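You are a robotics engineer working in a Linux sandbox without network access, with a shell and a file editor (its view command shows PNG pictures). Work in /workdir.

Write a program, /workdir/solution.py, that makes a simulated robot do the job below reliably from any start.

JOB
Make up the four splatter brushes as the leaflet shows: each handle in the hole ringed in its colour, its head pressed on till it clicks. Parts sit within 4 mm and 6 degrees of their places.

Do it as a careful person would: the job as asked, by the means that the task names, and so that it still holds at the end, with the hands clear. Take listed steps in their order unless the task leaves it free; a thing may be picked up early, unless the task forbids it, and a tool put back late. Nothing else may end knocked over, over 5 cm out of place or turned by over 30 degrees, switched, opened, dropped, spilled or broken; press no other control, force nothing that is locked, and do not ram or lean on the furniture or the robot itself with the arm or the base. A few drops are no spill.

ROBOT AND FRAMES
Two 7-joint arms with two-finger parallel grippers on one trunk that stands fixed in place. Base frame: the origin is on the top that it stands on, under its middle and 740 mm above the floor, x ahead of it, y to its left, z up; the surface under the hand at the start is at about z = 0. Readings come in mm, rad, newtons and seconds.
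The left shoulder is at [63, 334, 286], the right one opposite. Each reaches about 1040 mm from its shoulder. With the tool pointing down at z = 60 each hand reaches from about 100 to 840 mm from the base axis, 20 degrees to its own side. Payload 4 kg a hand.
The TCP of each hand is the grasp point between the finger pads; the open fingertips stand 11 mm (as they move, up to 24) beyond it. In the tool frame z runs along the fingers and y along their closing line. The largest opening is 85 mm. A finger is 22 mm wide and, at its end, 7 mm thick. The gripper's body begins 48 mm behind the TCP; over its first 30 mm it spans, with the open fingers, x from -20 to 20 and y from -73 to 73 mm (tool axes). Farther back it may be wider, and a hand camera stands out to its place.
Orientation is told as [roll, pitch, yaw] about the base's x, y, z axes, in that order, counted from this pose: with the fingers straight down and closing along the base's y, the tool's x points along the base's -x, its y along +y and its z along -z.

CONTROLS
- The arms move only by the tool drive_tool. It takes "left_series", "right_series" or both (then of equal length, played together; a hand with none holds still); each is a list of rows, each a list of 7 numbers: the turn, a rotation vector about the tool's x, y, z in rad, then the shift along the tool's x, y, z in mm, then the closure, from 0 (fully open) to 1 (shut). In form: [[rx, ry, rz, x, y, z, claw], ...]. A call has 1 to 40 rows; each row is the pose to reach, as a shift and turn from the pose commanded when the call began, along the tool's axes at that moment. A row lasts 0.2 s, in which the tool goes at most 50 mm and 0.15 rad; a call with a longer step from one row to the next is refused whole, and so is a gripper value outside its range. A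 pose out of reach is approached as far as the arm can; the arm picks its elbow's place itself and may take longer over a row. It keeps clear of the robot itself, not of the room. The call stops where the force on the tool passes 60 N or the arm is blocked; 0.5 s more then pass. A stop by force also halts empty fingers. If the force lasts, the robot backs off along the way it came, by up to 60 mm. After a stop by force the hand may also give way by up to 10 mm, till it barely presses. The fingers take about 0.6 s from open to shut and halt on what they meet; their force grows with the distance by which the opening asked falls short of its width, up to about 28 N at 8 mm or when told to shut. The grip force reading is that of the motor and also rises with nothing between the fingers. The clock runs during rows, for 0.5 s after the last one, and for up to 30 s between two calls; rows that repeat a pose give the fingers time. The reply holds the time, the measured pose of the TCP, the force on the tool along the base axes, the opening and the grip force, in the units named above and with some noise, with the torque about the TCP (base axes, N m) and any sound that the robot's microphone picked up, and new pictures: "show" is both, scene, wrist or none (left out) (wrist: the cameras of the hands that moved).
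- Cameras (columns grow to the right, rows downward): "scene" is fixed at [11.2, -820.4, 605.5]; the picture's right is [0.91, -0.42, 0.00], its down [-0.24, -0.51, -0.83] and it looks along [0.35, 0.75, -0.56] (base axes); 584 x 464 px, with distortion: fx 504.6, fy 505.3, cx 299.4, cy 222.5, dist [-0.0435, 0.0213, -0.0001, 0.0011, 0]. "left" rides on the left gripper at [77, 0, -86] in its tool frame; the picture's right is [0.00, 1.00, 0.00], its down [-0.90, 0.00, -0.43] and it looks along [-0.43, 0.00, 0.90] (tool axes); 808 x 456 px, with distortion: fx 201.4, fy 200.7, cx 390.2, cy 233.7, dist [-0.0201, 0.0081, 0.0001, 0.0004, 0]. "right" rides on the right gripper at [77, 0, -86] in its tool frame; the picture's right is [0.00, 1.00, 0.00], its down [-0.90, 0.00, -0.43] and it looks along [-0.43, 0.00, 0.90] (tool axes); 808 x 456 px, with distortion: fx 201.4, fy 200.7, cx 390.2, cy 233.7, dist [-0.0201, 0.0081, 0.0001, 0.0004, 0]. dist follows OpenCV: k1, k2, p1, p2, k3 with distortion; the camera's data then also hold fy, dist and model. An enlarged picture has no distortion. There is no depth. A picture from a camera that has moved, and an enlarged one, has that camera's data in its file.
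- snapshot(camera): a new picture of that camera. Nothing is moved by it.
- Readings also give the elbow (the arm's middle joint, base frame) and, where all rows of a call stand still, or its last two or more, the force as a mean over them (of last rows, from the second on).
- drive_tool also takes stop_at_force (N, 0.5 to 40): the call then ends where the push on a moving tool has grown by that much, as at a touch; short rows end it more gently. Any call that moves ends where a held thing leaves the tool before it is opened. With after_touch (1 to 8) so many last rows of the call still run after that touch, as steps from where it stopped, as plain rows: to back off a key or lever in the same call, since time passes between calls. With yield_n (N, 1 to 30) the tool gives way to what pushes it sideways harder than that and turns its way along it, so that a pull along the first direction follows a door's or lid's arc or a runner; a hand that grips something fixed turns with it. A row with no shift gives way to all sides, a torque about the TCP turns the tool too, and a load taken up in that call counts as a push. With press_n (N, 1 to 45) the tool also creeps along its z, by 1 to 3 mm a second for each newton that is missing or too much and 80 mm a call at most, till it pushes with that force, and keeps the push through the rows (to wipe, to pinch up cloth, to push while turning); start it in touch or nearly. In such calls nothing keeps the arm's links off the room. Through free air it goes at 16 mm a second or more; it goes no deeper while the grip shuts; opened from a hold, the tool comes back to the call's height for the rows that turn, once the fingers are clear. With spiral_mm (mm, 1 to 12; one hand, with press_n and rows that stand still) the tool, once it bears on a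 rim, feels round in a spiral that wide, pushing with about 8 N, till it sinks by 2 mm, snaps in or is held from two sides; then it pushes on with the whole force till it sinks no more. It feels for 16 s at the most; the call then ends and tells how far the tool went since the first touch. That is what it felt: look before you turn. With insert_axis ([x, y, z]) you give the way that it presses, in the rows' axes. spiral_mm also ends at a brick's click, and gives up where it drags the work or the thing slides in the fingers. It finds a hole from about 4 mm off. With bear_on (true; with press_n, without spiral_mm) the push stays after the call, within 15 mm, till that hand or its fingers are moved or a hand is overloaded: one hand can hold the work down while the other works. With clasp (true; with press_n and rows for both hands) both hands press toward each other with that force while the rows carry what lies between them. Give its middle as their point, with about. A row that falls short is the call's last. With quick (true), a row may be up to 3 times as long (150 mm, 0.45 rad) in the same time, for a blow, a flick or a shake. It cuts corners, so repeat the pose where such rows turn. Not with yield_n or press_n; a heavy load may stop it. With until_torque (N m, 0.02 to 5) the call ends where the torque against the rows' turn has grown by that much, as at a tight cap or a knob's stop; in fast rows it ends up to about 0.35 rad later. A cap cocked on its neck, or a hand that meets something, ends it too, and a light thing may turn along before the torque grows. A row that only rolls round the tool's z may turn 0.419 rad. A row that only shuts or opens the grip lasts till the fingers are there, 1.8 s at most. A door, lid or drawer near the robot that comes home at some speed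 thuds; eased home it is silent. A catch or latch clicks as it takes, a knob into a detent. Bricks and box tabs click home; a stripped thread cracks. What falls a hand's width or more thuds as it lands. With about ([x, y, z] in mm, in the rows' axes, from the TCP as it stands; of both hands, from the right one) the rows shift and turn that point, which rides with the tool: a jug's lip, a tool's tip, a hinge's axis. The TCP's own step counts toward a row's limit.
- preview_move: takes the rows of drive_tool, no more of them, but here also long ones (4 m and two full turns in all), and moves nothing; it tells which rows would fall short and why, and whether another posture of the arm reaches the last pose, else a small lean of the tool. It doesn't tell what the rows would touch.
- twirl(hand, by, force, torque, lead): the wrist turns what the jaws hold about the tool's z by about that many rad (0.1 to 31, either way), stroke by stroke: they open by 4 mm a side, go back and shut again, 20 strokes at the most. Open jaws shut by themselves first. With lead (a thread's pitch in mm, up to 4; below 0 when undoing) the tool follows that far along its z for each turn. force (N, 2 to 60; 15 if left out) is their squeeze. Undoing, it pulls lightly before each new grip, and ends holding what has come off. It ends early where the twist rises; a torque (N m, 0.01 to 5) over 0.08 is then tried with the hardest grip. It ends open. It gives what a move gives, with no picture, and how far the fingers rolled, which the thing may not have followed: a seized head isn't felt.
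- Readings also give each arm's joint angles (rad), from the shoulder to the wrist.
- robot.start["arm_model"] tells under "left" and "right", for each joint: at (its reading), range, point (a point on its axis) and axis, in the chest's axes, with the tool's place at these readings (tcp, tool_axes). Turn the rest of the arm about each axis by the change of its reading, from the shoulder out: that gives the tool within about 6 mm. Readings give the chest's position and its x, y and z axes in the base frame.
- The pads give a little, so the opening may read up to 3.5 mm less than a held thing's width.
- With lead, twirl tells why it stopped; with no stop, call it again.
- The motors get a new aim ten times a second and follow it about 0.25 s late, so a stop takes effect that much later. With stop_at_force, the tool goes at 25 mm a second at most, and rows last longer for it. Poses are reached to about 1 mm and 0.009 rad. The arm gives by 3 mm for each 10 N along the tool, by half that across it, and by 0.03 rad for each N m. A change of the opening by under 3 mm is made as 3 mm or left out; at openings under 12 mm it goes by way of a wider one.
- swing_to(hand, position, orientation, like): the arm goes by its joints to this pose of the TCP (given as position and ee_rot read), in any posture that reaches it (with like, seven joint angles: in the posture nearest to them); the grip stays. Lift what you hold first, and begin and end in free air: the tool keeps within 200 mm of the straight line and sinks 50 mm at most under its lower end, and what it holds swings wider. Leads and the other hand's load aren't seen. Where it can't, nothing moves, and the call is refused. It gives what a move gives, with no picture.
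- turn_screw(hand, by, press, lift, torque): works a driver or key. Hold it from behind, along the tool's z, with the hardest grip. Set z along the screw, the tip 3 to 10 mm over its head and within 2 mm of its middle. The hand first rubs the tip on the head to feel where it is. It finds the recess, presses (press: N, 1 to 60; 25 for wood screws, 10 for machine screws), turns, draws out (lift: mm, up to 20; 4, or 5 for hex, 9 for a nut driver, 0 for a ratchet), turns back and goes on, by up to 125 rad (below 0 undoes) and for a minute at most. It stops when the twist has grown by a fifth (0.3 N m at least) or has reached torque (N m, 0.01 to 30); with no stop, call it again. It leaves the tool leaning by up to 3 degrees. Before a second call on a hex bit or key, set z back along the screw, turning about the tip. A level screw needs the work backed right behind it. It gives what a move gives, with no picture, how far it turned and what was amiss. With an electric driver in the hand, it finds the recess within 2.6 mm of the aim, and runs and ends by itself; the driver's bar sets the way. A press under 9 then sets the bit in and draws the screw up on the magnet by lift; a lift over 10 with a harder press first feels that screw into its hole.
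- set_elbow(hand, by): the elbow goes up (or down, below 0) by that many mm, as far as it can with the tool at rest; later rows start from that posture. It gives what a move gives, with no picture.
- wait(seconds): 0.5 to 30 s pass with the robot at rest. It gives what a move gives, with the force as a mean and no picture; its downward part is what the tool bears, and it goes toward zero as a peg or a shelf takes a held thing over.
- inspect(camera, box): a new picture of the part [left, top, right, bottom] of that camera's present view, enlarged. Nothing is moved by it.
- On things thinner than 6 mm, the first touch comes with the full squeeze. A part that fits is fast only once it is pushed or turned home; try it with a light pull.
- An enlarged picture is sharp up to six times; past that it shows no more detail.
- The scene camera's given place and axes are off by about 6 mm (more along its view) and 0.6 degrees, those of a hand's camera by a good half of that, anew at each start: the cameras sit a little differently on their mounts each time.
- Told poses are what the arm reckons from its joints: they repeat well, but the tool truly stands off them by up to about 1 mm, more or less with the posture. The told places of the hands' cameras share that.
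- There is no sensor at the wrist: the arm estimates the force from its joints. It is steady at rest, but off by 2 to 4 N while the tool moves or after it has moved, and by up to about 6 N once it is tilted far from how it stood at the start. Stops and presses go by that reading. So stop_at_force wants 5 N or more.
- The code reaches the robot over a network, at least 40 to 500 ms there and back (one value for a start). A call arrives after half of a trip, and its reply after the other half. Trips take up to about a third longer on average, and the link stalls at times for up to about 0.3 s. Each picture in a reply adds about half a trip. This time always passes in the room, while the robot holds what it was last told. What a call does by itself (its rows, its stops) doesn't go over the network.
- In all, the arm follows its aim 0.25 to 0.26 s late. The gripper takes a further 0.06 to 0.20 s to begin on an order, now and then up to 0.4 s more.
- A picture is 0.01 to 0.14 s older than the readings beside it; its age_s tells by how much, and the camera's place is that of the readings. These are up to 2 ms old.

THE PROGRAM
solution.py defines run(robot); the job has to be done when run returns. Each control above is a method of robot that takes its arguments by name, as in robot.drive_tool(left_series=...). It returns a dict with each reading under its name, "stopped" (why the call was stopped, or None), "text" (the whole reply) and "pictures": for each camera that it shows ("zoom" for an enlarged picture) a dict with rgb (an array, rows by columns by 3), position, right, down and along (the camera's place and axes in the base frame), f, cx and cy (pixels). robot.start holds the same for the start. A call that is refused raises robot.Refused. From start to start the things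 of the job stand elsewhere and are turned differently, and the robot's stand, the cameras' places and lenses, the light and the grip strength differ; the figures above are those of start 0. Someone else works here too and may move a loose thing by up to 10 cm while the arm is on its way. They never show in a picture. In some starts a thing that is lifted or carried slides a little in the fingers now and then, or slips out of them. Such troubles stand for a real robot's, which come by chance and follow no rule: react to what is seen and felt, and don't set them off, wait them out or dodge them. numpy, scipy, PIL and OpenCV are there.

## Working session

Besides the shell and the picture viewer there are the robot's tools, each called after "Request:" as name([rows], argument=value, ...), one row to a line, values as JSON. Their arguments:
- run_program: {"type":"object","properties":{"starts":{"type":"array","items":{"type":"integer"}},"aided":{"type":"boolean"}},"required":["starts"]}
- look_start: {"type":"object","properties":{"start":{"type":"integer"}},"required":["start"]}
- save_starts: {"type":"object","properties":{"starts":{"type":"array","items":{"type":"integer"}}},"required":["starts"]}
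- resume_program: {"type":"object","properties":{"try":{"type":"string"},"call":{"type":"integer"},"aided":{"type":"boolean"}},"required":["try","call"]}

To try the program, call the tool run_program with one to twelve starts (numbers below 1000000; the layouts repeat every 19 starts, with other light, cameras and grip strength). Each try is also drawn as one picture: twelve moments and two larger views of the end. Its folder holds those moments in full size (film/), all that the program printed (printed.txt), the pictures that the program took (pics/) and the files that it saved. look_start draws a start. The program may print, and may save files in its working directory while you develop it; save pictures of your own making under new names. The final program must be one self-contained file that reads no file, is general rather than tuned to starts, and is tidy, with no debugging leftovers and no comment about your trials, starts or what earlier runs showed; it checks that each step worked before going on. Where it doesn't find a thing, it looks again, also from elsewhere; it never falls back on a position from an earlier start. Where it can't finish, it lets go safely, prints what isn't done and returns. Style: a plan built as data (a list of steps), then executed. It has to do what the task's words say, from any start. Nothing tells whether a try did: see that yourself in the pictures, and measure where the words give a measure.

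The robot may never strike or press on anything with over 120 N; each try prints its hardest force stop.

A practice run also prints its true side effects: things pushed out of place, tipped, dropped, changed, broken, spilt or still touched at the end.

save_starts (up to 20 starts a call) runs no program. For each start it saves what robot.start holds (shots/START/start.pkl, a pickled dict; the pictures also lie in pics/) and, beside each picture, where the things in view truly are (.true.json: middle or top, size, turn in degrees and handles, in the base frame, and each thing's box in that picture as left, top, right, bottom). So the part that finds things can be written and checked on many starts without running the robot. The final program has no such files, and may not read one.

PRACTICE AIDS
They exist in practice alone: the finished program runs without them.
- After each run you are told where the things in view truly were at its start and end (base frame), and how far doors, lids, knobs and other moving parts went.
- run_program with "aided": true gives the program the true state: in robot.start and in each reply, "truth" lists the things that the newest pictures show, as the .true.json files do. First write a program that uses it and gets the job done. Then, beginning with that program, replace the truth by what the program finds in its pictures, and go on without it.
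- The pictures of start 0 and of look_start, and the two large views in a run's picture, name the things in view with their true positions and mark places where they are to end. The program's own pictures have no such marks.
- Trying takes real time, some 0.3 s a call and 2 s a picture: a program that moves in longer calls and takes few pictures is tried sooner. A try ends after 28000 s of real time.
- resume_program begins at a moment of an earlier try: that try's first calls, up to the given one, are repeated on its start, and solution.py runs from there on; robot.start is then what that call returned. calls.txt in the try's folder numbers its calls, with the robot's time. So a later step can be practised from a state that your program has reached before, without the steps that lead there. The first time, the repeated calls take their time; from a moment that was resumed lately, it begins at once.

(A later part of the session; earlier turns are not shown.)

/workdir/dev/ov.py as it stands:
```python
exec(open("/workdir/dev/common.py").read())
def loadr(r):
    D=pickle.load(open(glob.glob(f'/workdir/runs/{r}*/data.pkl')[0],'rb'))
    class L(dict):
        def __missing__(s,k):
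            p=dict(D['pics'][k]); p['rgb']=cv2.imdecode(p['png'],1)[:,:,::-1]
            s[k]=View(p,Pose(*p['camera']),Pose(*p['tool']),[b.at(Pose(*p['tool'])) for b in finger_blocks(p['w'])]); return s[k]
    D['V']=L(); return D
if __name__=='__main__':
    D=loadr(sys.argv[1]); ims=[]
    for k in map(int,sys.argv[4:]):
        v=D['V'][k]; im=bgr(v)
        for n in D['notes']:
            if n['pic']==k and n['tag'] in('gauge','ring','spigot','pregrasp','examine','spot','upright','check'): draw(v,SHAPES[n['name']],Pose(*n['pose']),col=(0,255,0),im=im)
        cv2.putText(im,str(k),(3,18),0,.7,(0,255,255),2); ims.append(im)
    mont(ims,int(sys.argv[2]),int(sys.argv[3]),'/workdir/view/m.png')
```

Request:
run_program(starts=[300,301,302,303,304,305,306,307,308,309], aided=true)

```text
start 300: the program ran to its end; ended at 1660 s after 568 calls; force stops 0; side effects: none; picture: runs/052_start300/film.png
truly, at the start (base frame, mm): brush stand middle [292.0, 42.0, 26.0], turned -146.0 degrees; red brush handle middle [411.0, 301.0, 25.0], turned 173.0 degrees; blue brush handle middle [307.0, 314.0, 25.0], turned 173.0 degrees; black brush handle middle [462.0, 294.0, 25.0], turned 173.0 degrees; yellow brush handle middle [359.0, 308.0, 25.0], turned 173.0 degrees; flat brush head middle [471.0, -171.0, 7.0], turned 58.0 degrees; stencil brush head middle [381.0, -278.0, 17.0], turned -38.0 degrees; fan brush head middle [280.0, -296.0, 11.0], turned -128.0 degrees; round brush head middle [322.0, -264.0, 15.0], turned -109.0 degrees; handle board middle [384.0, 304.0, 13.0], turned -97.0 degrees; brush leaflet middle [618.0, -52.0, 133.0], turned -87.0 degrees; brush head board middle [381.0, -299.0, 9.0], turned -80.0 degrees
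truly, at the end (base frame, mm): brush stand middle [292.0, 42.0, 26.0], turned -146.0 degrees; red brush handle middle [366.0, 92.0, 74.0], turned -107.0 degrees; blue brush handle middle [316.0, 59.0, 74.0], turned -39.0 degrees; black brush handle middle [267.0, 25.0, 74.0], turned 26.0 degrees; yellow brush handle middle [217.0, -9.0, 74.0], turned 96.0 degrees; flat brush head middle [366.0, 92.0, 143.0], turned 34.0 degrees; stencil brush head middle [316.0, 59.0, 141.0], turned -64.0 degrees; fan brush head middle [267.0, 25.0, 143.0], turned -146.0 degrees; round brush head middle [217.0, -9.0, 145.0], turned -56.0 degrees
[568] All four brushes are made up.
[568] END 568 calls 136 pics 1660.0 s; cpu 129

start 301: the program ran to its end; ended at 1253 s after 479 calls; force stops 0; side effects: none; picture: runs/052_start301/film.png
truly, at the start (base frame, mm): brush stand middle [405.0, -55.0, 26.0], turned -45.0 degrees; red brush handle middle [419.0, 214.0, 25.0], turned -177.0 degrees; blue brush handle middle [315.0, 208.0, 25.0], turned -177.0 degrees; black brush handle middle [471.0, 217.0, 25.0], turned -177.0 degrees; yellow brush handle middle [367.0, 211.0, 25.0], turned -177.0 degrees; flat brush head middle [299.0, -347.0, 15.0], turned 150.0 degrees; stencil brush head middle [287.0, -283.0, 14.0], turned 131.0 degrees; fan brush head middle [380.0, -273.0, 15.0], turned 158.0 degrees; round brush head middle [466.0, -359.0, 12.0], turned -37.0 degrees; brush head board middle [378.0, -300.0, 9.0], turned -90.0 degrees; handle board middle [393.0, 212.0, 13.0], turned -87.0 degrees; brush leaflet middle [637.0, -90.0, 133.0], turned -91.0 degrees
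truly, at the end (base frame, mm): brush stand middle [405.0, -55.0, 26.0], turned -45.0 degrees; red brush handle middle [342.0, 8.0, 74.0], turned -117.0 degrees; blue brush handle middle [384.0, -34.0, 74.0], turned -12.0 degrees; black brush handle middle [426.0, -76.0, 74.0], turned -140.0 degrees; yellow brush handle middle [469.0, -118.0, 74.0], turned 36.0 degrees; flat brush head middle [342.0, 8.0, 143.0], turned 135.0 degrees; stencil brush head middle [384.0, -34.0, 141.0], turned 1.0 degrees; fan brush head middle [426.0, -76.0, 143.0], turned 135.0 degrees; round brush head middle [468.0, -118.0, 145.0], turned 111.0 degrees
[215] REFUSED swing_to it found no way there; nothing moved {'hand': array('right', dtype='<U5'), 'position': array([ 413.53, -510.05,  113.  ]), 'orientation': array([0.  , 1.04, 1.49]), 'like': array([ 0.68,  0.92,  0.66,  2.09,  0.79,  0.72, -2.53])} from [ 0.18  0.71 -0.38  2.08  0.62  1.2   0.02] [299.6, -348.6, 96.4]
[478] All four brushes are made up.
[478] END 478 calls 123 pics 1253.0 s; cpu 120

start 302: the program ran to its end; ended at 1702 s after 631 calls; force stops 0; side effects: none; picture: runs/052_start302/film.png
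truly, at the start (base frame, mm): brush stand middle [382.0, -104.0, 26.0], turned -98.0 degrees; red brush handle middle [364.0, 192.0, 25.0], turned 168.0 degrees; blue brush handle middle [262.0, 215.0, 25.0], turned 168.0 degrees; black brush handle middle [415.0, 181.0, 25.0], turned 168.0 degrees; yellow brush handle middle [313.0, 204.0, 25.0], turned 168.0 degrees; flat brush head middle [318.0, -370.0, 15.0], turned 101.0 degrees; stencil brush head middle [413.0, -438.0, 16.0], turned -39.0 degrees; fan brush head middle [433.0, -276.0, 7.0], turned 5.0 degrees; round brush head middle [397.0, -350.0, 16.0], turned -69.0 degrees; brush leaflet middle [613.0, -110.0, 133.0], turned -92.0 degrees; handle board middle [338.0, 198.0, 13.0], turned -102.0 degrees; brush head board middle [320.0, -380.0, 9.0], turned -77.0 degrees
truly, at the end (base frame, mm): brush stand middle [382.0, -104.0, 26.0], turned -98.0 degrees; red brush handle middle [395.0, -15.0, 74.0], turned -126.0 degrees; blue brush handle middle [386.0, -75.0, 74.0], turned -18.0 degrees; black brush handle middle [378.0, -134.0, 74.0], turned -14.0 degrees; yellow brush handle middle [369.0, -194.0, 74.0], turned -14.0 degrees; flat brush head middle [395.0, -15.0, 143.0], turned 82.0 degrees; stencil brush head middle [386.0, -75.0, 141.0], turned 122.0 degrees; fan brush head middle [377.0, -134.0, 143.0], turned -99.0 degrees; round brush head middle [369.0, -193.0, 145.0], turned 83.0 degrees; pink silk middle [113.0, 659.0, 17.0], its own corners [[138.0, 721.0, 0.0], [152.0, 591.0, 0.0], [43.0, 559.0, 0.0], [46.0, 772.0, 2.0]], 43% lying open
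[293]    STOPPED 293 swing_to stopped (right hand): the held thing left the tool; the commanded pose is now the measured one
[293] Trouble while trying to press the stencil head onto the blue handle: the swing was stopped: stopped (right hand): the held thing left the tool; the commanded pose is now the measured one
[353]    STOPPED 353 swing_to stopped (right hand): the held thing left the tool; the commanded pose is now the measured one
[353] Trouble while trying to press the stencil head onto the blue handle: the swing was stopped: stopped (right hand): the held thing left the tool; the commanded pose is now the measured one
[530] Trouble while trying to press the round head onto the yellow handle: the round head is no longer where it was
[631] All four brushes are made up.
[631] END 631 calls 162 pics 1701.5 s; cpu 158

start 303: the program ran to its end; ended at 1750 s after 654 calls; force stops 0; side effects: none; picture: runs/052_start303/film.png
truly, at the start (base frame, mm): brush stand middle [337.0, -56.0, 26.0], turned 45.0 degrees; red brush handle middle [416.0, 251.0, 25.0], turned 174.0 degrees; blue brush handle middle [312.0, 263.0, 25.0], turned 174.0 degrees; black brush handle middle [467.0, 246.0, 25.0], turned 174.0 degrees; yellow brush handle middle [364.0, 257.0, 25.0], turned 174.0 degrees; flat brush head middle [442.0, -391.0, 7.0], turned 88.0 degrees; stencil brush head middle [245.0, -311.0, 9.0], turned -93.0 degrees; fan brush head middle [490.0, -294.0, 11.0], turned 122.0 degrees; round brush head middle [341.0, -309.0, 15.0], turned -149.0 degrees; brush head board middle [391.0, -288.0, 9.0], turned -90.0 degrees; brush leaflet middle [645.0, 47.0, 133.0], turned -86.0 degrees; handle board middle [389.0, 254.0, 13.0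], turned -96.0 degrees
truly, at the end (base frame, mm): brush stand middle [337.0, -56.0, 26.0], turned 45.0 degrees; red brush handle middle [273.0, -120.0, 74.0], turned -139.0 degrees; blue brush handle middle [316.0, -77.0, 74.0], turned -146.0 degrees; black brush handle middle [358.0, -35.0, 74.0], turned -143.0 degrees; yellow brush handle middle [401.0, 7.0, 74.0], turned -122.0 degrees; flat brush head middle [273.0, -120.0, 143.0], turned -135.0 degrees; stencil brush head middle [316.0, -77.0, 141.0], turned 154.0 degrees; fan brush head middle [358.0, -35.0, 143.0], turned 44.0 degrees; round brush head middle [401.0, 7.0, 145.0], turned -122.0 degrees; pink silk middle [113.0, 709.0, 17.0], its own corners [[138.0, 771.0, 0.0], [152.0, 641.0, 0.0], [43.0, 609.0, 0.0], [46.0, 822.0, 2.0]], 43% lying open
[370] Trouble while trying to press the fan head onto the black handle: the fan head has turned in the fingers
[409]    STOPPED 409 drive_tool stopped in row 4 (right hand): the held thing left the tool; the commanded pose is now the measured one
[409] Trouble while trying to press the fan head onto the black handle: the right hand was stopped: stopped in row 4 (right hand): the held thing left the tool; the commanded pose is now the measured one
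[530] REFUSED swing_to it found no way there; nothing moved {'hand': array('left', dtype='<U4'), 'position': array([ 501.35, -279.92,  110.15]), 'orientation': array([-0.68,  0.13,  2.02]), 'like': array([ 1.3 ,  1.28,  0.46,  0.5 ,  0.25,  1.32, -0.15])} from [ 1.3   1.37  0.53  0.41 -0.04  0.81  2.4 ] [486.0, -460.2, 88.9]
[535] Trouble while trying to press the round head onto the yellow handle: the round head has turned in the fingers
[653] All four brushes are made up.
[653] END 653 calls 167 pics 1749.5 s; cpu 159

start 304: the program ran to its end; ended at 1604 s after 560 calls; force stops 0; side effects: none; picture: runs/052_start304/film.png
truly, at the start (base frame, mm): brush stand middle [359.0, -95.0, 26.0], turned 77.0 degrees; red brush handle middle [415.0, 154.0, 25.0], turned 158.0 degrees; blue brush handle middle [318.0, 192.0, 25.0], turned 158.0 degrees; black brush handle middle [463.0, 135.0, 25.0], turned 158.0 degrees; yellow brush handle middle [366.0, 173.0, 25.0], turned 158.0 degrees; flat brush head middle [316.0, -303.0, 7.0], turned -123.0 degrees; stencil brush head middle [388.0, -374.0, 17.0], turned 150.0 degrees; fan brush head middle [497.0, -367.0, 13.0], turned 83.0 degrees; round brush head middle [316.0, -464.0, 7.0], turned 139.0 degrees; brush leaflet middle [652.0, -36.0, 133.0], turned -93.0 degrees; brush head board middle [405.0, -382.0, 9.0], turned -64.0 degrees; handle board middle [390.0, 163.0, 13.0], turned -112.0 degrees
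truly, at the end (base frame, mm): brush stand middle [359.0, -95.0, 26.0], turned 77.0 degrees; red brush handle middle [339.0, -183.0, 74.0], turned -14.0 degrees; blue brush handle middle [352.0, -124.0, 74.0], turned -19.0 degrees; black brush handle middle [453.0, -550.0, 8.0], turned 101.0 degrees; yellow brush handle middle [379.0, -7.0, 74.0], turned -133.0 degrees; flat brush head middle [339.0, -183.0, 143.0], turned -103.0 degrees; stencil brush head middle [352.0, -124.0, 141.0], turned 171.0 degrees; fan brush head middle [385.0, -566.0, 8.0], turned 104.0 degrees; round brush head middle [316.0, -464.0, 7.0], turned 139.0 degrees; pink silk middle [113.0, 659.0, 17.0], its own corners [[138.0, 721.0, 0.0], [152.0, 591.0, 0.0], [43.0, 559.0, 0.0], [46.0, 772.0, 2.0]], 43% lying open
s much as was asked; the commanded pose now lies on the row's line, as far along as the tool got
[480] Trouble while trying to press the fan head onto the black handle: the right hand was stopped: stopped in row 2 (right hand): the force on the tool changed by as much as was asked; the commanded pose now lies on the row's line, as far along as the tool got
[489] Trouble while trying to press the fan head onto the black handle: the right hand was stopped: stopped in row 3 (right hand): the force on the tool changed by as much as was asked; the commanded pose now lies on the row's line, as far along as the tool got
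[501] Trouble while trying to press the fan head onto the black handle: the right hand was stopped: stopped in row 2 (right hand): the force on the tool changed by as much as was asked; the commanded pose now lies on the row's line, as far along as the tool got
[511] Trouble while trying to press the fan head onto the black handle: the right hand was stopped: stopped in row 2 (right hand): the force on the tool changed by as much as was asked; the commanded pose now lies on the row's line, as far along as the tool got
[520] Trouble while trying to press the fan head onto the black handle: the right hand was stopped: stopped in row 2 (right hand): the force on the tool changed by as much as was asked; the commanded pose now lies on the row's line, as far along as the tool got
[531] Trouble while trying to press the fan head onto the black handle: the right hand was stopped: stopped in row 2 (right hand): the force on the tool changed by as much as was asked; the commanded pose now lies on the row's line, as far along as the tool got
[541] Trouble while trying to press the fan head onto the black handle: the right hand was stopped: stopped in row 2 (right hand): the force on the tool changed by as much as was asked; the commanded pose now lies on the row's line, as far along as the tool got
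[550] Trouble while trying to press the fan head onto the black handle: the right hand was stopped: stopped in row 3 (right hand): the force on the tool changed by as much as was asked; the commanded pose now lies on the row's line, as far along as the tool got
[560] Not done: press the fan head onto the black handle
[560] Not done: press the round head onto the yellow handle
[560] Not done: check the flat brush once more
[560] Not done: check the stencil brush once more
[560] Not done: check the fan brush once more
[560] END 560 calls 139 pics 1604.0 s; cpu 150

start 305: the program ran to its end; ended at 1629 s after 603 calls; force stops 0; side effects: none; picture: runs/052_start305/film.png
truly, at the start (base frame, mm): brush stand middle [200.0, 101.0, 26.0], turned 126.0 degrees; red brush handle middle [292.0, 387.0, 25.0], turned 158.0 degrees; blue brush handle middle [195.0, 425.0, 25.0], turned 158.0 degrees; black brush handle middle [341.0, 368.0, 25.0], turned 158.0 degrees; yellow brush handle middle [244.0, 406.0, 25.0], turned 158.0 degrees; flat brush head middle [198.0, -88.0, 10.0], turned -152.0 degrees; stencil brush head middle [252.0, -232.0, 17.0], turned -57.0 degrees; fan brush head middle [200.0, -174.0, 13.0], turned -39.0 degrees; round brush head middle [414.0, -214.0, 7.0], turned -168.0 degrees; brush leaflet middle [549.0, 14.0, 133.0], turned -88.0 degrees; brush head board middle [285.0, -182.0, 9.0], turned -97.0 degrees; handle board middle [267.0, 396.0, 13.0], turned -112.0 degrees
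truly, at the end (base frame, mm): brush stand middle [200.0, 101.0, 26.0], turned 126.0 degrees; red brush handle middle [252.0, 29.0, 74.0], turned -128.0 degrees; blue brush handle middle [217.0, 77.0, 74.0], turned -156.0 degrees; black brush handle middle [182.0, 126.0, 74.0], turned -149.0 degrees; yellow brush handle middle [147.0, 174.0, 74.0], turned -151.0 degrees; flat brush head middle [252.0, 28.0, 143.0], turned 126.0 degrees; stencil brush head middle [217.0, 77.0, 141.0], turned -149.0 degrees; fan brush head middle [182.0, 126.0, 143.0], turned 126.0 degrees; round brush head middle [147.0, 174.0, 145.0], turned -100.0 degrees
[603] All four brushes are made up.
[603] END 603 calls 139 pics 1629.4 s; cpu 147

start 306: the program ran to its end; ended at 2787 s after 909 calls; force stops 0; side effects: none; picture: runs/052_start306/film.png
truly, at the start (base frame, mm): brush stand middle [296.0, 37.0, 26.0], turned 162.0 degrees; red brush handle middle [422.0, 378.0, 25.0], turned 174.0 degrees; blue brush handle middle [318.0, 388.0, 25.0], turned 174.0 degrees; black brush handle middle [473.0, 373.0, 25.0], turned 174.0 degrees; yellow brush handle middle [370.0, 383.0, 25.0], turned 174.0 degrees; flat brush head middle [384.0, -228.0, 13.0], turned 58.0 degrees; stencil brush head middle [307.0, -102.0, 17.0], turned 63.0 degrees; fan brush head middle [314.0, -173.0, 14.0], turned -102.0 degrees; round brush head middle [488.0, -142.0, 9.0], turned -49.0 degrees; brush head board middle [385.0, -155.0, 9.0], turned -90.0 degrees; handle board middle [395.0, 380.0, 13.0], turned -96.0 degrees; brush leaflet middle [633.0, 88.0, 133.0], turned -89.0 degrees
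truly, at the end (base frame, mm): brush stand middle [296.0, 37.0, 26.0], turned 162.0 degrees; red brush handle middle [382.0, 9.0, 74.0], turned -136.0 degrees; blue brush handle middle [325.0, 28.0, 74.0], turned 20.0 degrees; black brush handle middle [268.0, 47.0, 74.0], turned 41.0 degrees; yellow brush handle middle [211.0, 66.0, 74.0], turned 64.0 degrees; flat brush head middle [381.0, 9.0, 143.0], turned -18.0 degrees; stencil brush head middle [325.0, 28.0, 141.0], turned -109.0 degrees; fan brush head middle [268.0, 47.0, 143.0], turned 161.0 degrees; round brush head middle [210.0, 65.0, 145.0], turned -108.0 degrees
[248]    STOPPED 248 swing_to stopped (right hand): the held thing left the tool; the commanded pose is now the measured one
[248] Trouble while trying to press the flat head onto the red handle: the swing was stopped: stopped (right hand): the held thing left the tool; the commanded pose is now the measured one
[369] Trouble while trying to press the flat head onto the red handle: the flat head slipped out of the fingers
[370]    STOPPED 370 drive_tool stopped in row 3 (right hand): the held thing left the tool; the commanded pose is now the measured one
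[370] Trouble while trying to press the flat head onto the red handle: the right hand was stopped: stopped in row 3 (right hand): the held thing left the tool; the commanded pose is now the measured one
[604]    STOPPED 604 drive_tool stopped in row 4 (left hand): the held thing left the tool; the commanded pose is now the measured one
[604] Trouble while trying to press the fan head onto the black handle: the left hand was stopped: stopped in row 4 (left hand): the held thing left the tool; the commanded pose is now the measured one
[909] All four brushes are made up.
[909] END 909 calls 254 pics 2786.5 s; cpu 310

start 307: the program ran to its end; ended at 1512 s after 526 calls; force stops 0; side effects: none; picture: runs/052_start307/film.png
truly, at the start (base frame, mm): brush stand middle [302.0, 89.0, 26.0], turned -144.0 degrees; red brush handle middle [446.0, 369.0, 25.0], turned -169.0 degrees; blue brush handle middle [344.0, 349.0, 25.0], turned -169.0 degrees; black brush handle middle [497.0, 378.0, 25.0], turned -169.0 degrees; yellow brush handle middle [395.0, 359.0, 25.0], turned -169.0 degrees; flat brush head middle [406.0, -64.0, 9.0], turned -81.0 degrees; stencil brush head middle [388.0, -130.0, 17.0], turned -135.0 degrees; fan brush head middle [458.0, -111.0, 15.0], turned -179.0 degrees; round brush head middle [283.0, -180.0, 10.0], turned -40.0 degrees; handle board middle [420.0, 363.0, 13.0], turned -79.0 degrees; brush head board middle [385.0, -155.0, 9.0], turned -90.0 degrees; brush leaflet middle [655.0, 30.0, 133.0], turned -88.0 degrees
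truly, at the end (base frame, mm): brush stand middle [302.0, 89.0, 26.0], turned -144.0 degrees; red brush handle middle [376.0, 142.0, 74.0], turned -150.0 degrees; blue brush handle middle [326.0, 107.0, 74.0], turned 27.0 degrees; black brush handle middle [278.0, 72.0, 74.0], turned 50.0 degrees; yellow brush handle middle [229.0, 37.0, 74.0], turned 50.0 degrees; flat brush head middle [376.0, 142.0, 143.0], turned -144.0 degrees; stencil brush head middle [326.0, 107.0, 141.0], turned -79.0 degrees; fan brush head middle [278.0, 72.0, 143.0], turned -144.0 degrees; round brush head middle [229.0, 37.0, 145.0], turned 104.0 degrees
[526] All four brushes are made up.
[526] END 526 calls 128 pics 1511.8 s; cpu 120

start 308: the program ran to its end; ended at 1528 s after 509 calls; force stops 0; side effects: none; picture: runs/052_start308/film.png
truly, at the start (base frame, mm): brush stand middle [387.0, 33.0, 26.0], turned 39.0 degrees; red brush handle middle [385.0, 298.0, 25.0], turned 168.0 degrees; blue brush handle middle [284.0, 321.0, 25.0], turned 168.0 degrees; black brush handle middle [436.0, 287.0, 25.0], turned 168.0 degrees; yellow brush handle middle [335.0, 310.0, 25.0], turned 168.0 degrees; flat brush head middle [311.0, -187.0, 15.0], turned 10.0 degrees; stencil brush head middle [427.0, -163.0, 14.0], turned 73.0 degrees; fan brush head middle [439.0, -311.0, 15.0], turned -139.0 degrees; round brush head middle [383.0, -204.0, 15.0], turned 113.0 degrees; handle board middle [359.0, 304.0, 13.0], turned -102.0 degrees; brush leaflet middle [640.0, 27.0, 133.0], turned -89.0 degrees; brush head board middle [377.0, -243.0, 9.0], turned -101.0 degrees
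truly, at the end (base frame, mm): brush stand middle [387.0, 33.0, 26.0], turned 39.0 degrees; red brush handle middle [317.0, -24.0, 74.0], turned -126.0 degrees; blue brush handle middle [364.0, 14.0, 74.0], turned -125.0 degrees; black brush handle middle [410.0, 52.0, 74.0], turned -128.0 degrees; yellow brush handle middle [457.0, 89.0, 74.0], turned -106.0 degrees; flat brush head middle [317.0, -24.0, 143.0], turned 39.0 degrees; stencil brush head middle [364.0, 14.0, 141.0], turned 176.0 degrees; fan brush head middle [410.0, 52.0, 143.0], turned -141.0 degrees; round brush head middle [457.0, 89.0, 145.0], turned 141.0 degrees
[509] All four brushes are made up.
[509] END 509 calls 128 pics 1527.6 s; cpu 118

start 309: the program ran to its end; ended at 1278 s after 489 calls; force stops 0; side effects: none; picture: runs/052_start309/film.png
truly, at the start (base frame, mm): brush stand middle [227.0, 22.0, 26.0], turned 26.0 degrees; red brush handle middle [386.0, 245.0, 25.0], turned 162.0 degrees; blue brush handle middle [287.0, 277.0, 25.0], turned 162.0 degrees; black brush handle middle [436.0, 230.0, 25.0], turned 162.0 degrees; yellow brush handle middle [337.0, 261.0, 25.0], turned 162.0 degrees; flat brush head middle [296.0, -403.0, 14.0], turned -32.0 degrees; stencil brush head middle [319.0, -272.0, 17.0], turned 119.0 degrees; fan brush head middle [425.0, -330.0, 13.0], turned 41.0 degrees; round brush head middle [248.0, -293.0, 12.0], turned -122.0 degrees; brush leaflet middle [575.0, -103.0, 133.0], turned -88.0 degrees; handle board middle [361.0, 253.0, 13.0], turned -108.0 degrees; brush head board middle [337.0, -344.0, 9.0], turned -93.0 degrees
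truly, at the end (base frame, mm): brush stand middle [227.0, 22.0, 26.0], turned 26.0 degrees; red brush handle middle [146.0, -17.0, 74.0], turned 177.0 degrees; blue brush handle middle [200.0, 8.0, 74.0], turned 154.0 degrees; black brush handle middle [254.0, 35.0, 74.0], turned 175.0 degrees; yellow brush handle middle [308.0, 61.0, 74.0], turned -142.0 degrees; flat brush head middle [146.0, -17.0, 143.0], turned -154.0 degrees; stencil brush head middle [200.0, 8.0, 141.0], turned 110.0 degrees; fan brush head middle [254.0, 35.0, 143.0], turned -154.0 degrees; round brush head middle [309.0, 61.0, 145.0], turned -20.0 degrees
[489] All four brushes are made up.
[489] END 489 calls 127 pics 1277.8 s; cpu 117
```

```bash
cd /workdir && grep -n "" runs/052_start304/log.txt | sed -n '/pregrasp fan/,$p' | cut -c1-230 | head -70
```

```text
77:[364 p91 1015s] pregrasp fan [ 0.42 -1.    6.5  90.   -0.2  -0.09 -0.54] at [ 495.6 -367.4   12.8] tilt 112.1 yaw 82.1 err [-1.4 -0.4 -0.2] true tilt 111 yaw 83.0
78:[366 p91 1020s] shut fan [17.1  2.3 -2.2 -0.8] at [ 495.6 -367.4   12.8] tilt 112.1 yaw 82.1 err [-1.4  0.6 -1.2] true tilt 108 yaw 85.0
79:[370 p92 1032s] gauge fan [ 0.42 -0.73  0.11  0.51  2.59] at [ 484.6 -529.9   60. ] tilt 87.4 yaw -99.4 err [ 1.6 -0.9 -1. ] true tilt 86 yaw -101.0
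80:   STOPPED 371 drive_tool stopped in row 4 (right hand): the held thing left the tool; the commanded pose is now the measured one
81:[371 p92 1034s] down fan [32.03  2.3  -2.5  -0.9 ] at [ 484.2 -529.    41.7] tilt 88.7 yaw -99.0 err [ 3.2 -9.  33.7] true tilt 94 yaw 119.0
82:Trouble while trying to press the fan head onto the black handle: the fan head slipped out of the fingers
83:[383 p95 1065s] follow stand [0.42 0.42 0.94] at [358.7 -95.    0.1] tilt 0.0 yaw 76.9 err [-0.3  0. ] true tilt 0 yaw 77.0
84:[391 p98 1089s] spot fan [0.34 0.25] at [ 481.2 -520.1    7.4] tilt 96.3 yaw -61.3 err [ 0.2 -0.1  0.4] true tilt 96 yaw 118.0
85:[397 p101 1108s] spot fan [0.32 0.22] at [ 481.1 -520.1    7.4] tilt 96.4 yaw -61.2 err [ 0.1 -0.1  0.4] true tilt 96 yaw 118.0
86:[401 p102 1123s] pregrasp fan [ 0.33 -1.    0.69 60.   -0.19  0.14  0.08] at [ 480.9 -519.9    7.5] tilt 96.4 yaw -61.3 err [-0.1  0.1  0.5] true tilt 96 yaw 118.0
87:[403 p102 1127s] shut fan [17.1  0.8 -4.4 -0.6] at [ 480.9 -519.9    7.5] tilt 96.4 yaw -61.3 err [ 0.9  0.1 -0.5] true tilt 93 yaw 122.0
88:[408 p103 1144s] gauge fan [0.35 0.14 0.37 0.84 2.6 ] at [ 556.  -331.9   77. ] tilt 2.5 yaw -179.9 err [ 0.   0.1 -1. ] true tilt 3 yaw 9.0
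89:[410 p103 1150s] down fan [-0.6  2.2 -5.3  2.1] at [ 556.5 -331.9   27.1] tilt 0.2 yaw -179.9 err [ 0.5  0.1 -0.9] true tilt 1 yaw 9.0
90:[422 p106 1177s] upright fan 0.24 at [ 556.6 -331.3   28.2] tilt 4.4 yaw -174.3 err [-0.4 -0.3  0.2] true tilt 0 yaw 9.0
91:[425 p107 1188s] pregrasp fan [ 0.25 -1.    0.    0.    0.85  0.35  0.1 ] at [ 555.7 -331.8   28.2] tilt 4.4 yaw -174.3 err [-1.3 -0.8  0.2] true tilt 0 yaw 9.0
92:[427 p107 1192s] shut fan [ 3.7  2.1 -1.4  0.4] at [ 555.7 -331.8   28.2] tilt 4.4 yaw -174.3 err [-1.3  0.2  0.2] true tilt 1 yaw 6.0
93:[432 p108 1207s] gauge fan [0.34 1.52 1.2  1.48 1.56] at [364.6 -66.5 173.8] tilt 1.8 yaw 76.9 err [-0.4 -0.5  3.8] true tilt 4 yaw -103.0
94:[432 p108 1207s] spigot black [ 0.33 -0.48 -0.19  0.02] at [366.1 -65.8  73.9] tilt 0.5 yaw -35.3 err [-0.9 -0.8 -0.1] true tilt 0 yaw -135.0
95:[434 p108 1211s] mount fan [11.36 -0.2  -2.8  -1.4 ] at [366.1 -66.3 154.5] tilt 0.2 yaw 77.3 err [-0.9 -0.3  3.5] true tilt 6 yaw -102.0
96:   slide 435 [-0.34  0.47 -2.4 ] left [-0.24  0.67 -1.1 ] [-0.04  0.17 -0.36] [ 2.1 -2.5  0. ]
97:   slide 436 [-0.24  0.67 -3.5 ] left [-0.24  0.37 -3.  ] [-0.08  0.24 -0.36] [ 1.1 -3.8  4.7]
98:   slide 437 [-0.24  0.37 -5.4 ] left [-0.74 -0.13 -4.9 ] [-0.04  0.4  -0.24] [-0.1 -4.4  9.1]
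99:   slide 438 [-0.74 -0.13 -7.3 ] left [-1.64 -0.43 -7.1 ] [-0.13  0.54 -0.23] [-0.2 -4.4 13.4]
100:   slide 439 [-1.64 -0.43 -9.5 ] left [-1.84 -1.13 -9.1 ] [-0.23  0.62 -0.23] [ 0.6 -4.9 16.1]
101:[439 p108 1218s] press fan [ 0.   5.   3.1  0.6 -4.9 16.1] at [367.8 -64.5 151.6] tilt 0.7 yaw 77.2 err [-0.2  0.5  3.6] true tilt 6 yaw -102.0
102:[440 p109 1218s] gauge fan [ 0.39 -0.35  0.28  0.55 -0.75] at [367.7 -64.5 151. ] tilt 1.2 yaw 77.2 err [-0.3  0.5  3. ] true tilt 6 yaw -102.0
103:Trouble while trying to press the fan head onto the black handle: the fan head did not click onto its handle
104:[448 p112 1247s] follow stand [0.54 0.54 1.16] at [358.6 -94.8   0. ] tilt 0.0 yaw 77.2 err [-0.4  0.2] true tilt 0 yaw 77.0
105:Trouble while trying to press the fan head onto the black handle: the right hand was stopped: stopped in row 8 (right hand): the force on the tool changed by as much as was asked; the commanded pose now lies on the row's line,
106:[456 p114 1270s] follow stand [0.46 0.46 0.78] at [358.7 -94.6   0.1] tilt 0.0 yaw 76.9 err [-0.3  0.4] true tilt 0 yaw 77.0
107:Trouble while trying to press the fan head onto the black handle: the right hand was stopped: stopped in row 3 (right hand): the force on the tool changed by as much as was asked; the commanded pose now lies on the row's line,
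108:   slide 459 [ 0.  0. 90.] left [-0.2 -1.1  2. ] [1.15 0.   0.53] [ 1.1 -3.8 -3.6]
109:[467 p117 1305s] follow stand [0.42 0.42 0.9 ] at [358.9 -95.2   0.1] tilt 0.0 yaw 76.7 err [-0.1 -0.2] true tilt 0 yaw 77.0
110:Trouble while trying to press the fan head onto the black handle: the right hand was stopped: stopped in row 2 (right hand): the force on the tool changed by as much as was asked; the commanded pose now lies on the row's line,
111:   slide 470 [ 0.  0. 90.] left [-0.8 -1.6  0.6] [-0.17 -0.63 -0.  ] [ 1.5 -1.8 -3.7]
112:[478 p120 1340s] follow stand [0.58 0.58 0.94] at [358.8 -94.5   0.2] tilt 0.0 yaw 77.2 err [-0.2  0.5] true tilt 0 yaw 77.0
113:Trouble while trying to press the fan head onto the black handle: the right hand was stopped: stopped in row 2 (right hand): the force on the tool changed by as much as was asked; the commanded pose now lies on the row's line,
114:[486 p122 1361s] follow stand [0.51 0.51 0.25] at [359.3 -94.7  -0. ] tilt 0.0 yaw 77.0 err [0.3 0.3] true tilt 0 yaw 77.0
115:Trouble while trying to press the fan head onto the black handle: the right hand was stopped: stopped in row 3 (right hand): the force on the tool changed by as much as was asked; the commanded pose now lies on the row's line,
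116:   slide 490 [ 0.  0. 90.] left [-1.8  0.1  0.2] [ 0.36  0.2  -0.01] [ 0.5 -1.3 -3.3]
117:[499 p125 1407s] follow stand [0.5  0.51 0.92] at [358.6 -94.8   0.1] tilt 0.0 yaw 77.0 err [-0.4  0.2] true tilt 0 yaw 77.0
118:Trouble while trying to press the fan head onto the black handle: the right hand was stopped: stopped in row 2 (right hand): the force on the tool changed by as much as was asked; the commanded pose now lies on the row's line,
119:[509 p128 1443s] follow stand [0.48 0.48 1.47] at [358.3 -95.    0.1] tilt 0.0 yaw 77.2 err [-0.7  0. ] true tilt 0 yaw 77.0
120:Trouble while trying to press the fan head onto the black handle: the right hand was stopped: stopped in row 2 (right hand): the force on the tool changed by as much as was asked; the commanded pose now lies on the row's line,
121:[518 p130 1475s] follow stand [0.43 0.43 1.1 ] at [358.9 -94.9   0. ] tilt 0.0 yaw 76.6 err [-0.1  0.1] true tilt 0 yaw 77.0
122:Trouble while trying to press the fan head onto the black handle: the right hand was stopped: stopped in row 2 (right hand): the force on the tool changed by as much as was asked; the commanded pose now lies on the row's line,
123:   slide 521 [ 0.  0. 90.] left [ 0.7 -1.9  0.1] [0.4  0.06 0.01] [ 0.9 -2.4 -3.9]
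124:[529 p133 1509s] follow stand [0.44 0.44 0.95] at [359.  -94.5   0. ] tilt 0.0 yaw 76.7 err [-0.   0.5] true tilt 0 yaw 77.0
125:Trouble while trying to press the fan head onto the black handle: the right hand was stopped: stopped in row 2 (right hand): the force on the tool changed by as much as was asked; the commanded pose now lies on the row's line,
126:[539 p136 1542s] follow stand [0.54 0.54 1.09] at [358.7 -94.7   0.1] tilt 0.0 yaw 77.2 err [-0.3  0.3] true tilt 0 yaw 77.0
127:Trouble while trying to press the fan head onto the black handle: the right hand was stopped: stopped in row 2 (right hand): the force on the tool changed by as much as was asked; the commanded pose now lies on the row's line,
128:[547 p138 1565s] follow stand [0.44 0.44 1.15] at [358.7 -95.1  -0. ] tilt 0.0 yaw 76.7 err [-0.3 -0.1] true tilt 0 yaw 77.0
129:Trouble while trying to press the fan head onto the black handle: the right hand was stopped: stopped in row 3 (right hand): the force on the tool changed by as much as was asked; the commanded pose now lies on the row's line,
130:Not done: press the fan head onto the black handle
131:Not done: press the round head onto the yellow handle
132:Not done: check the flat brush once more
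133:Not done: check the stencil brush once more
134:Not done: check the fan brush once more
135:END 560 calls 139 pics 1604.0 s; cpu 150
```

View /workdir/runs/052_start304/film.png

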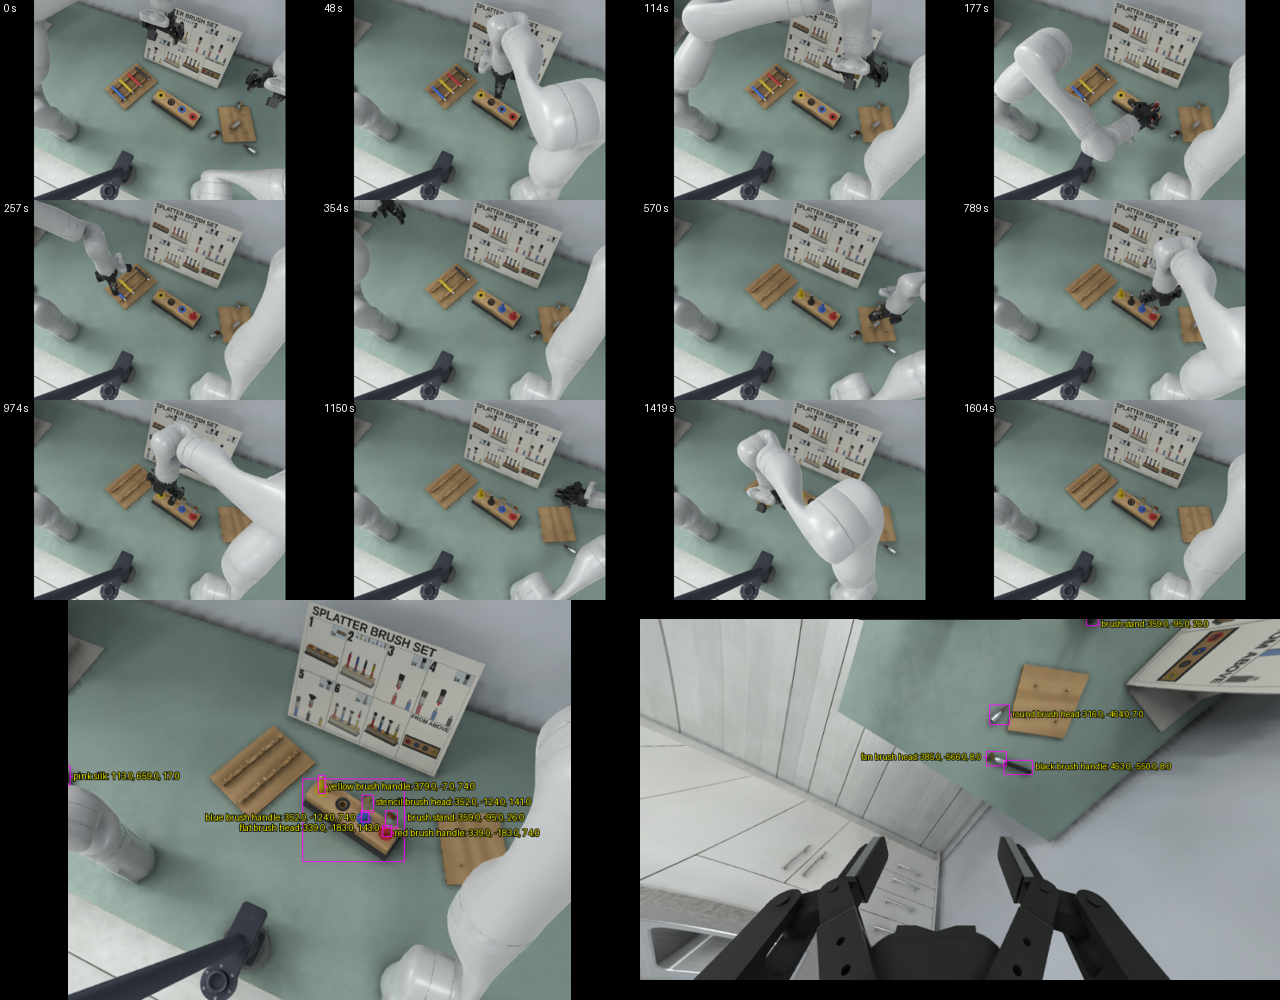

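```bash
cd /workdir && cat src/d_survey.py | sed -n '/^def lying/,$p'; python dev/ov.py 052_start304 2 808 104 106 107 108 109 110
```

```text
def lying(point, anchor, yaw, dip=0.0):
    """The pose of a part that lies with the place anchor mm up its axis at a point."""
    axis = np.cos(dip) * heading(yaw) - np.sin(dip) * UP
    return Pose(point - anchor * axis, axes_from(axis, heading(yaw + np.pi / 2)))


def fit_part(part, pose, views, spread, swing, reaches, spacing=1.2):
    """Fit a head or handle that is free to shift and turn in every way."""
    turns = [swing * pose.R[:, 0], swing * pose.R[:, 1]] + [1.5 * swing * pose.axis] * part.bladed
    basis = freedoms(spread * np.eye(3), turns)
    return fit_outline(part, pose, views, basis, pose.along(0.45 * part.length), reaches, spacing)


def shaken_fit(part, pose, views):
    """A close fit, started afresh from poses round about so that it does not rest on a wrong edge."""
    best = fit_part(part, pose, views, 2.0, 0.08, (3,))
    rolls = [level(0, 0, 0, roll) for roll in np.arange(1, 8) * np.pi / 8] * part.bladed
    tips = [Pose(25 * (UP - turn(way) @ UP), turn(way)) for way in 0.09 * np.vstack([np.eye(3)[:2], -np.eye(3)[:2]])]
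    for shakes in (rolls, [level(0, 0, 2.5, 0), level(0, 0, -2.5, 0)] + tips, [level(0, 0, 0, 0)]):
        best = best_of([best] + [fit_part(part, best[0] @ shake, views, 1.0, 0.07, (2,)) for shake in shakes])
    return best


def best_fit(part, guesses, views):
    """Fit a part roughly from each guess, and closely from the best of them."""
    fits = sorted((fit_part(part, guess, views, 4.0, 0.17, (7, 3), 2.5) for guess in guesses), key=lambda fit: -fit[1])
    pose, _ = best_of(fit_part(part, pose, views, 2.0, 0.08, (3,)) for pose, _ in fits[:3])
    return shaken_fit(part, pose, views)


def tint_along(pose, views, low, high):
    """The usual tint of a part over a stretch of its axis."""
    points = pose.along(np.linspace(low, high, 12)[:, None])
    samples = [view.sample(cv2.blur(view.rgb, (9, 9)), view.project(points)[None])[0] for view in views]
    return np.median(tints(np.vstack(samples)), axis=0)
```

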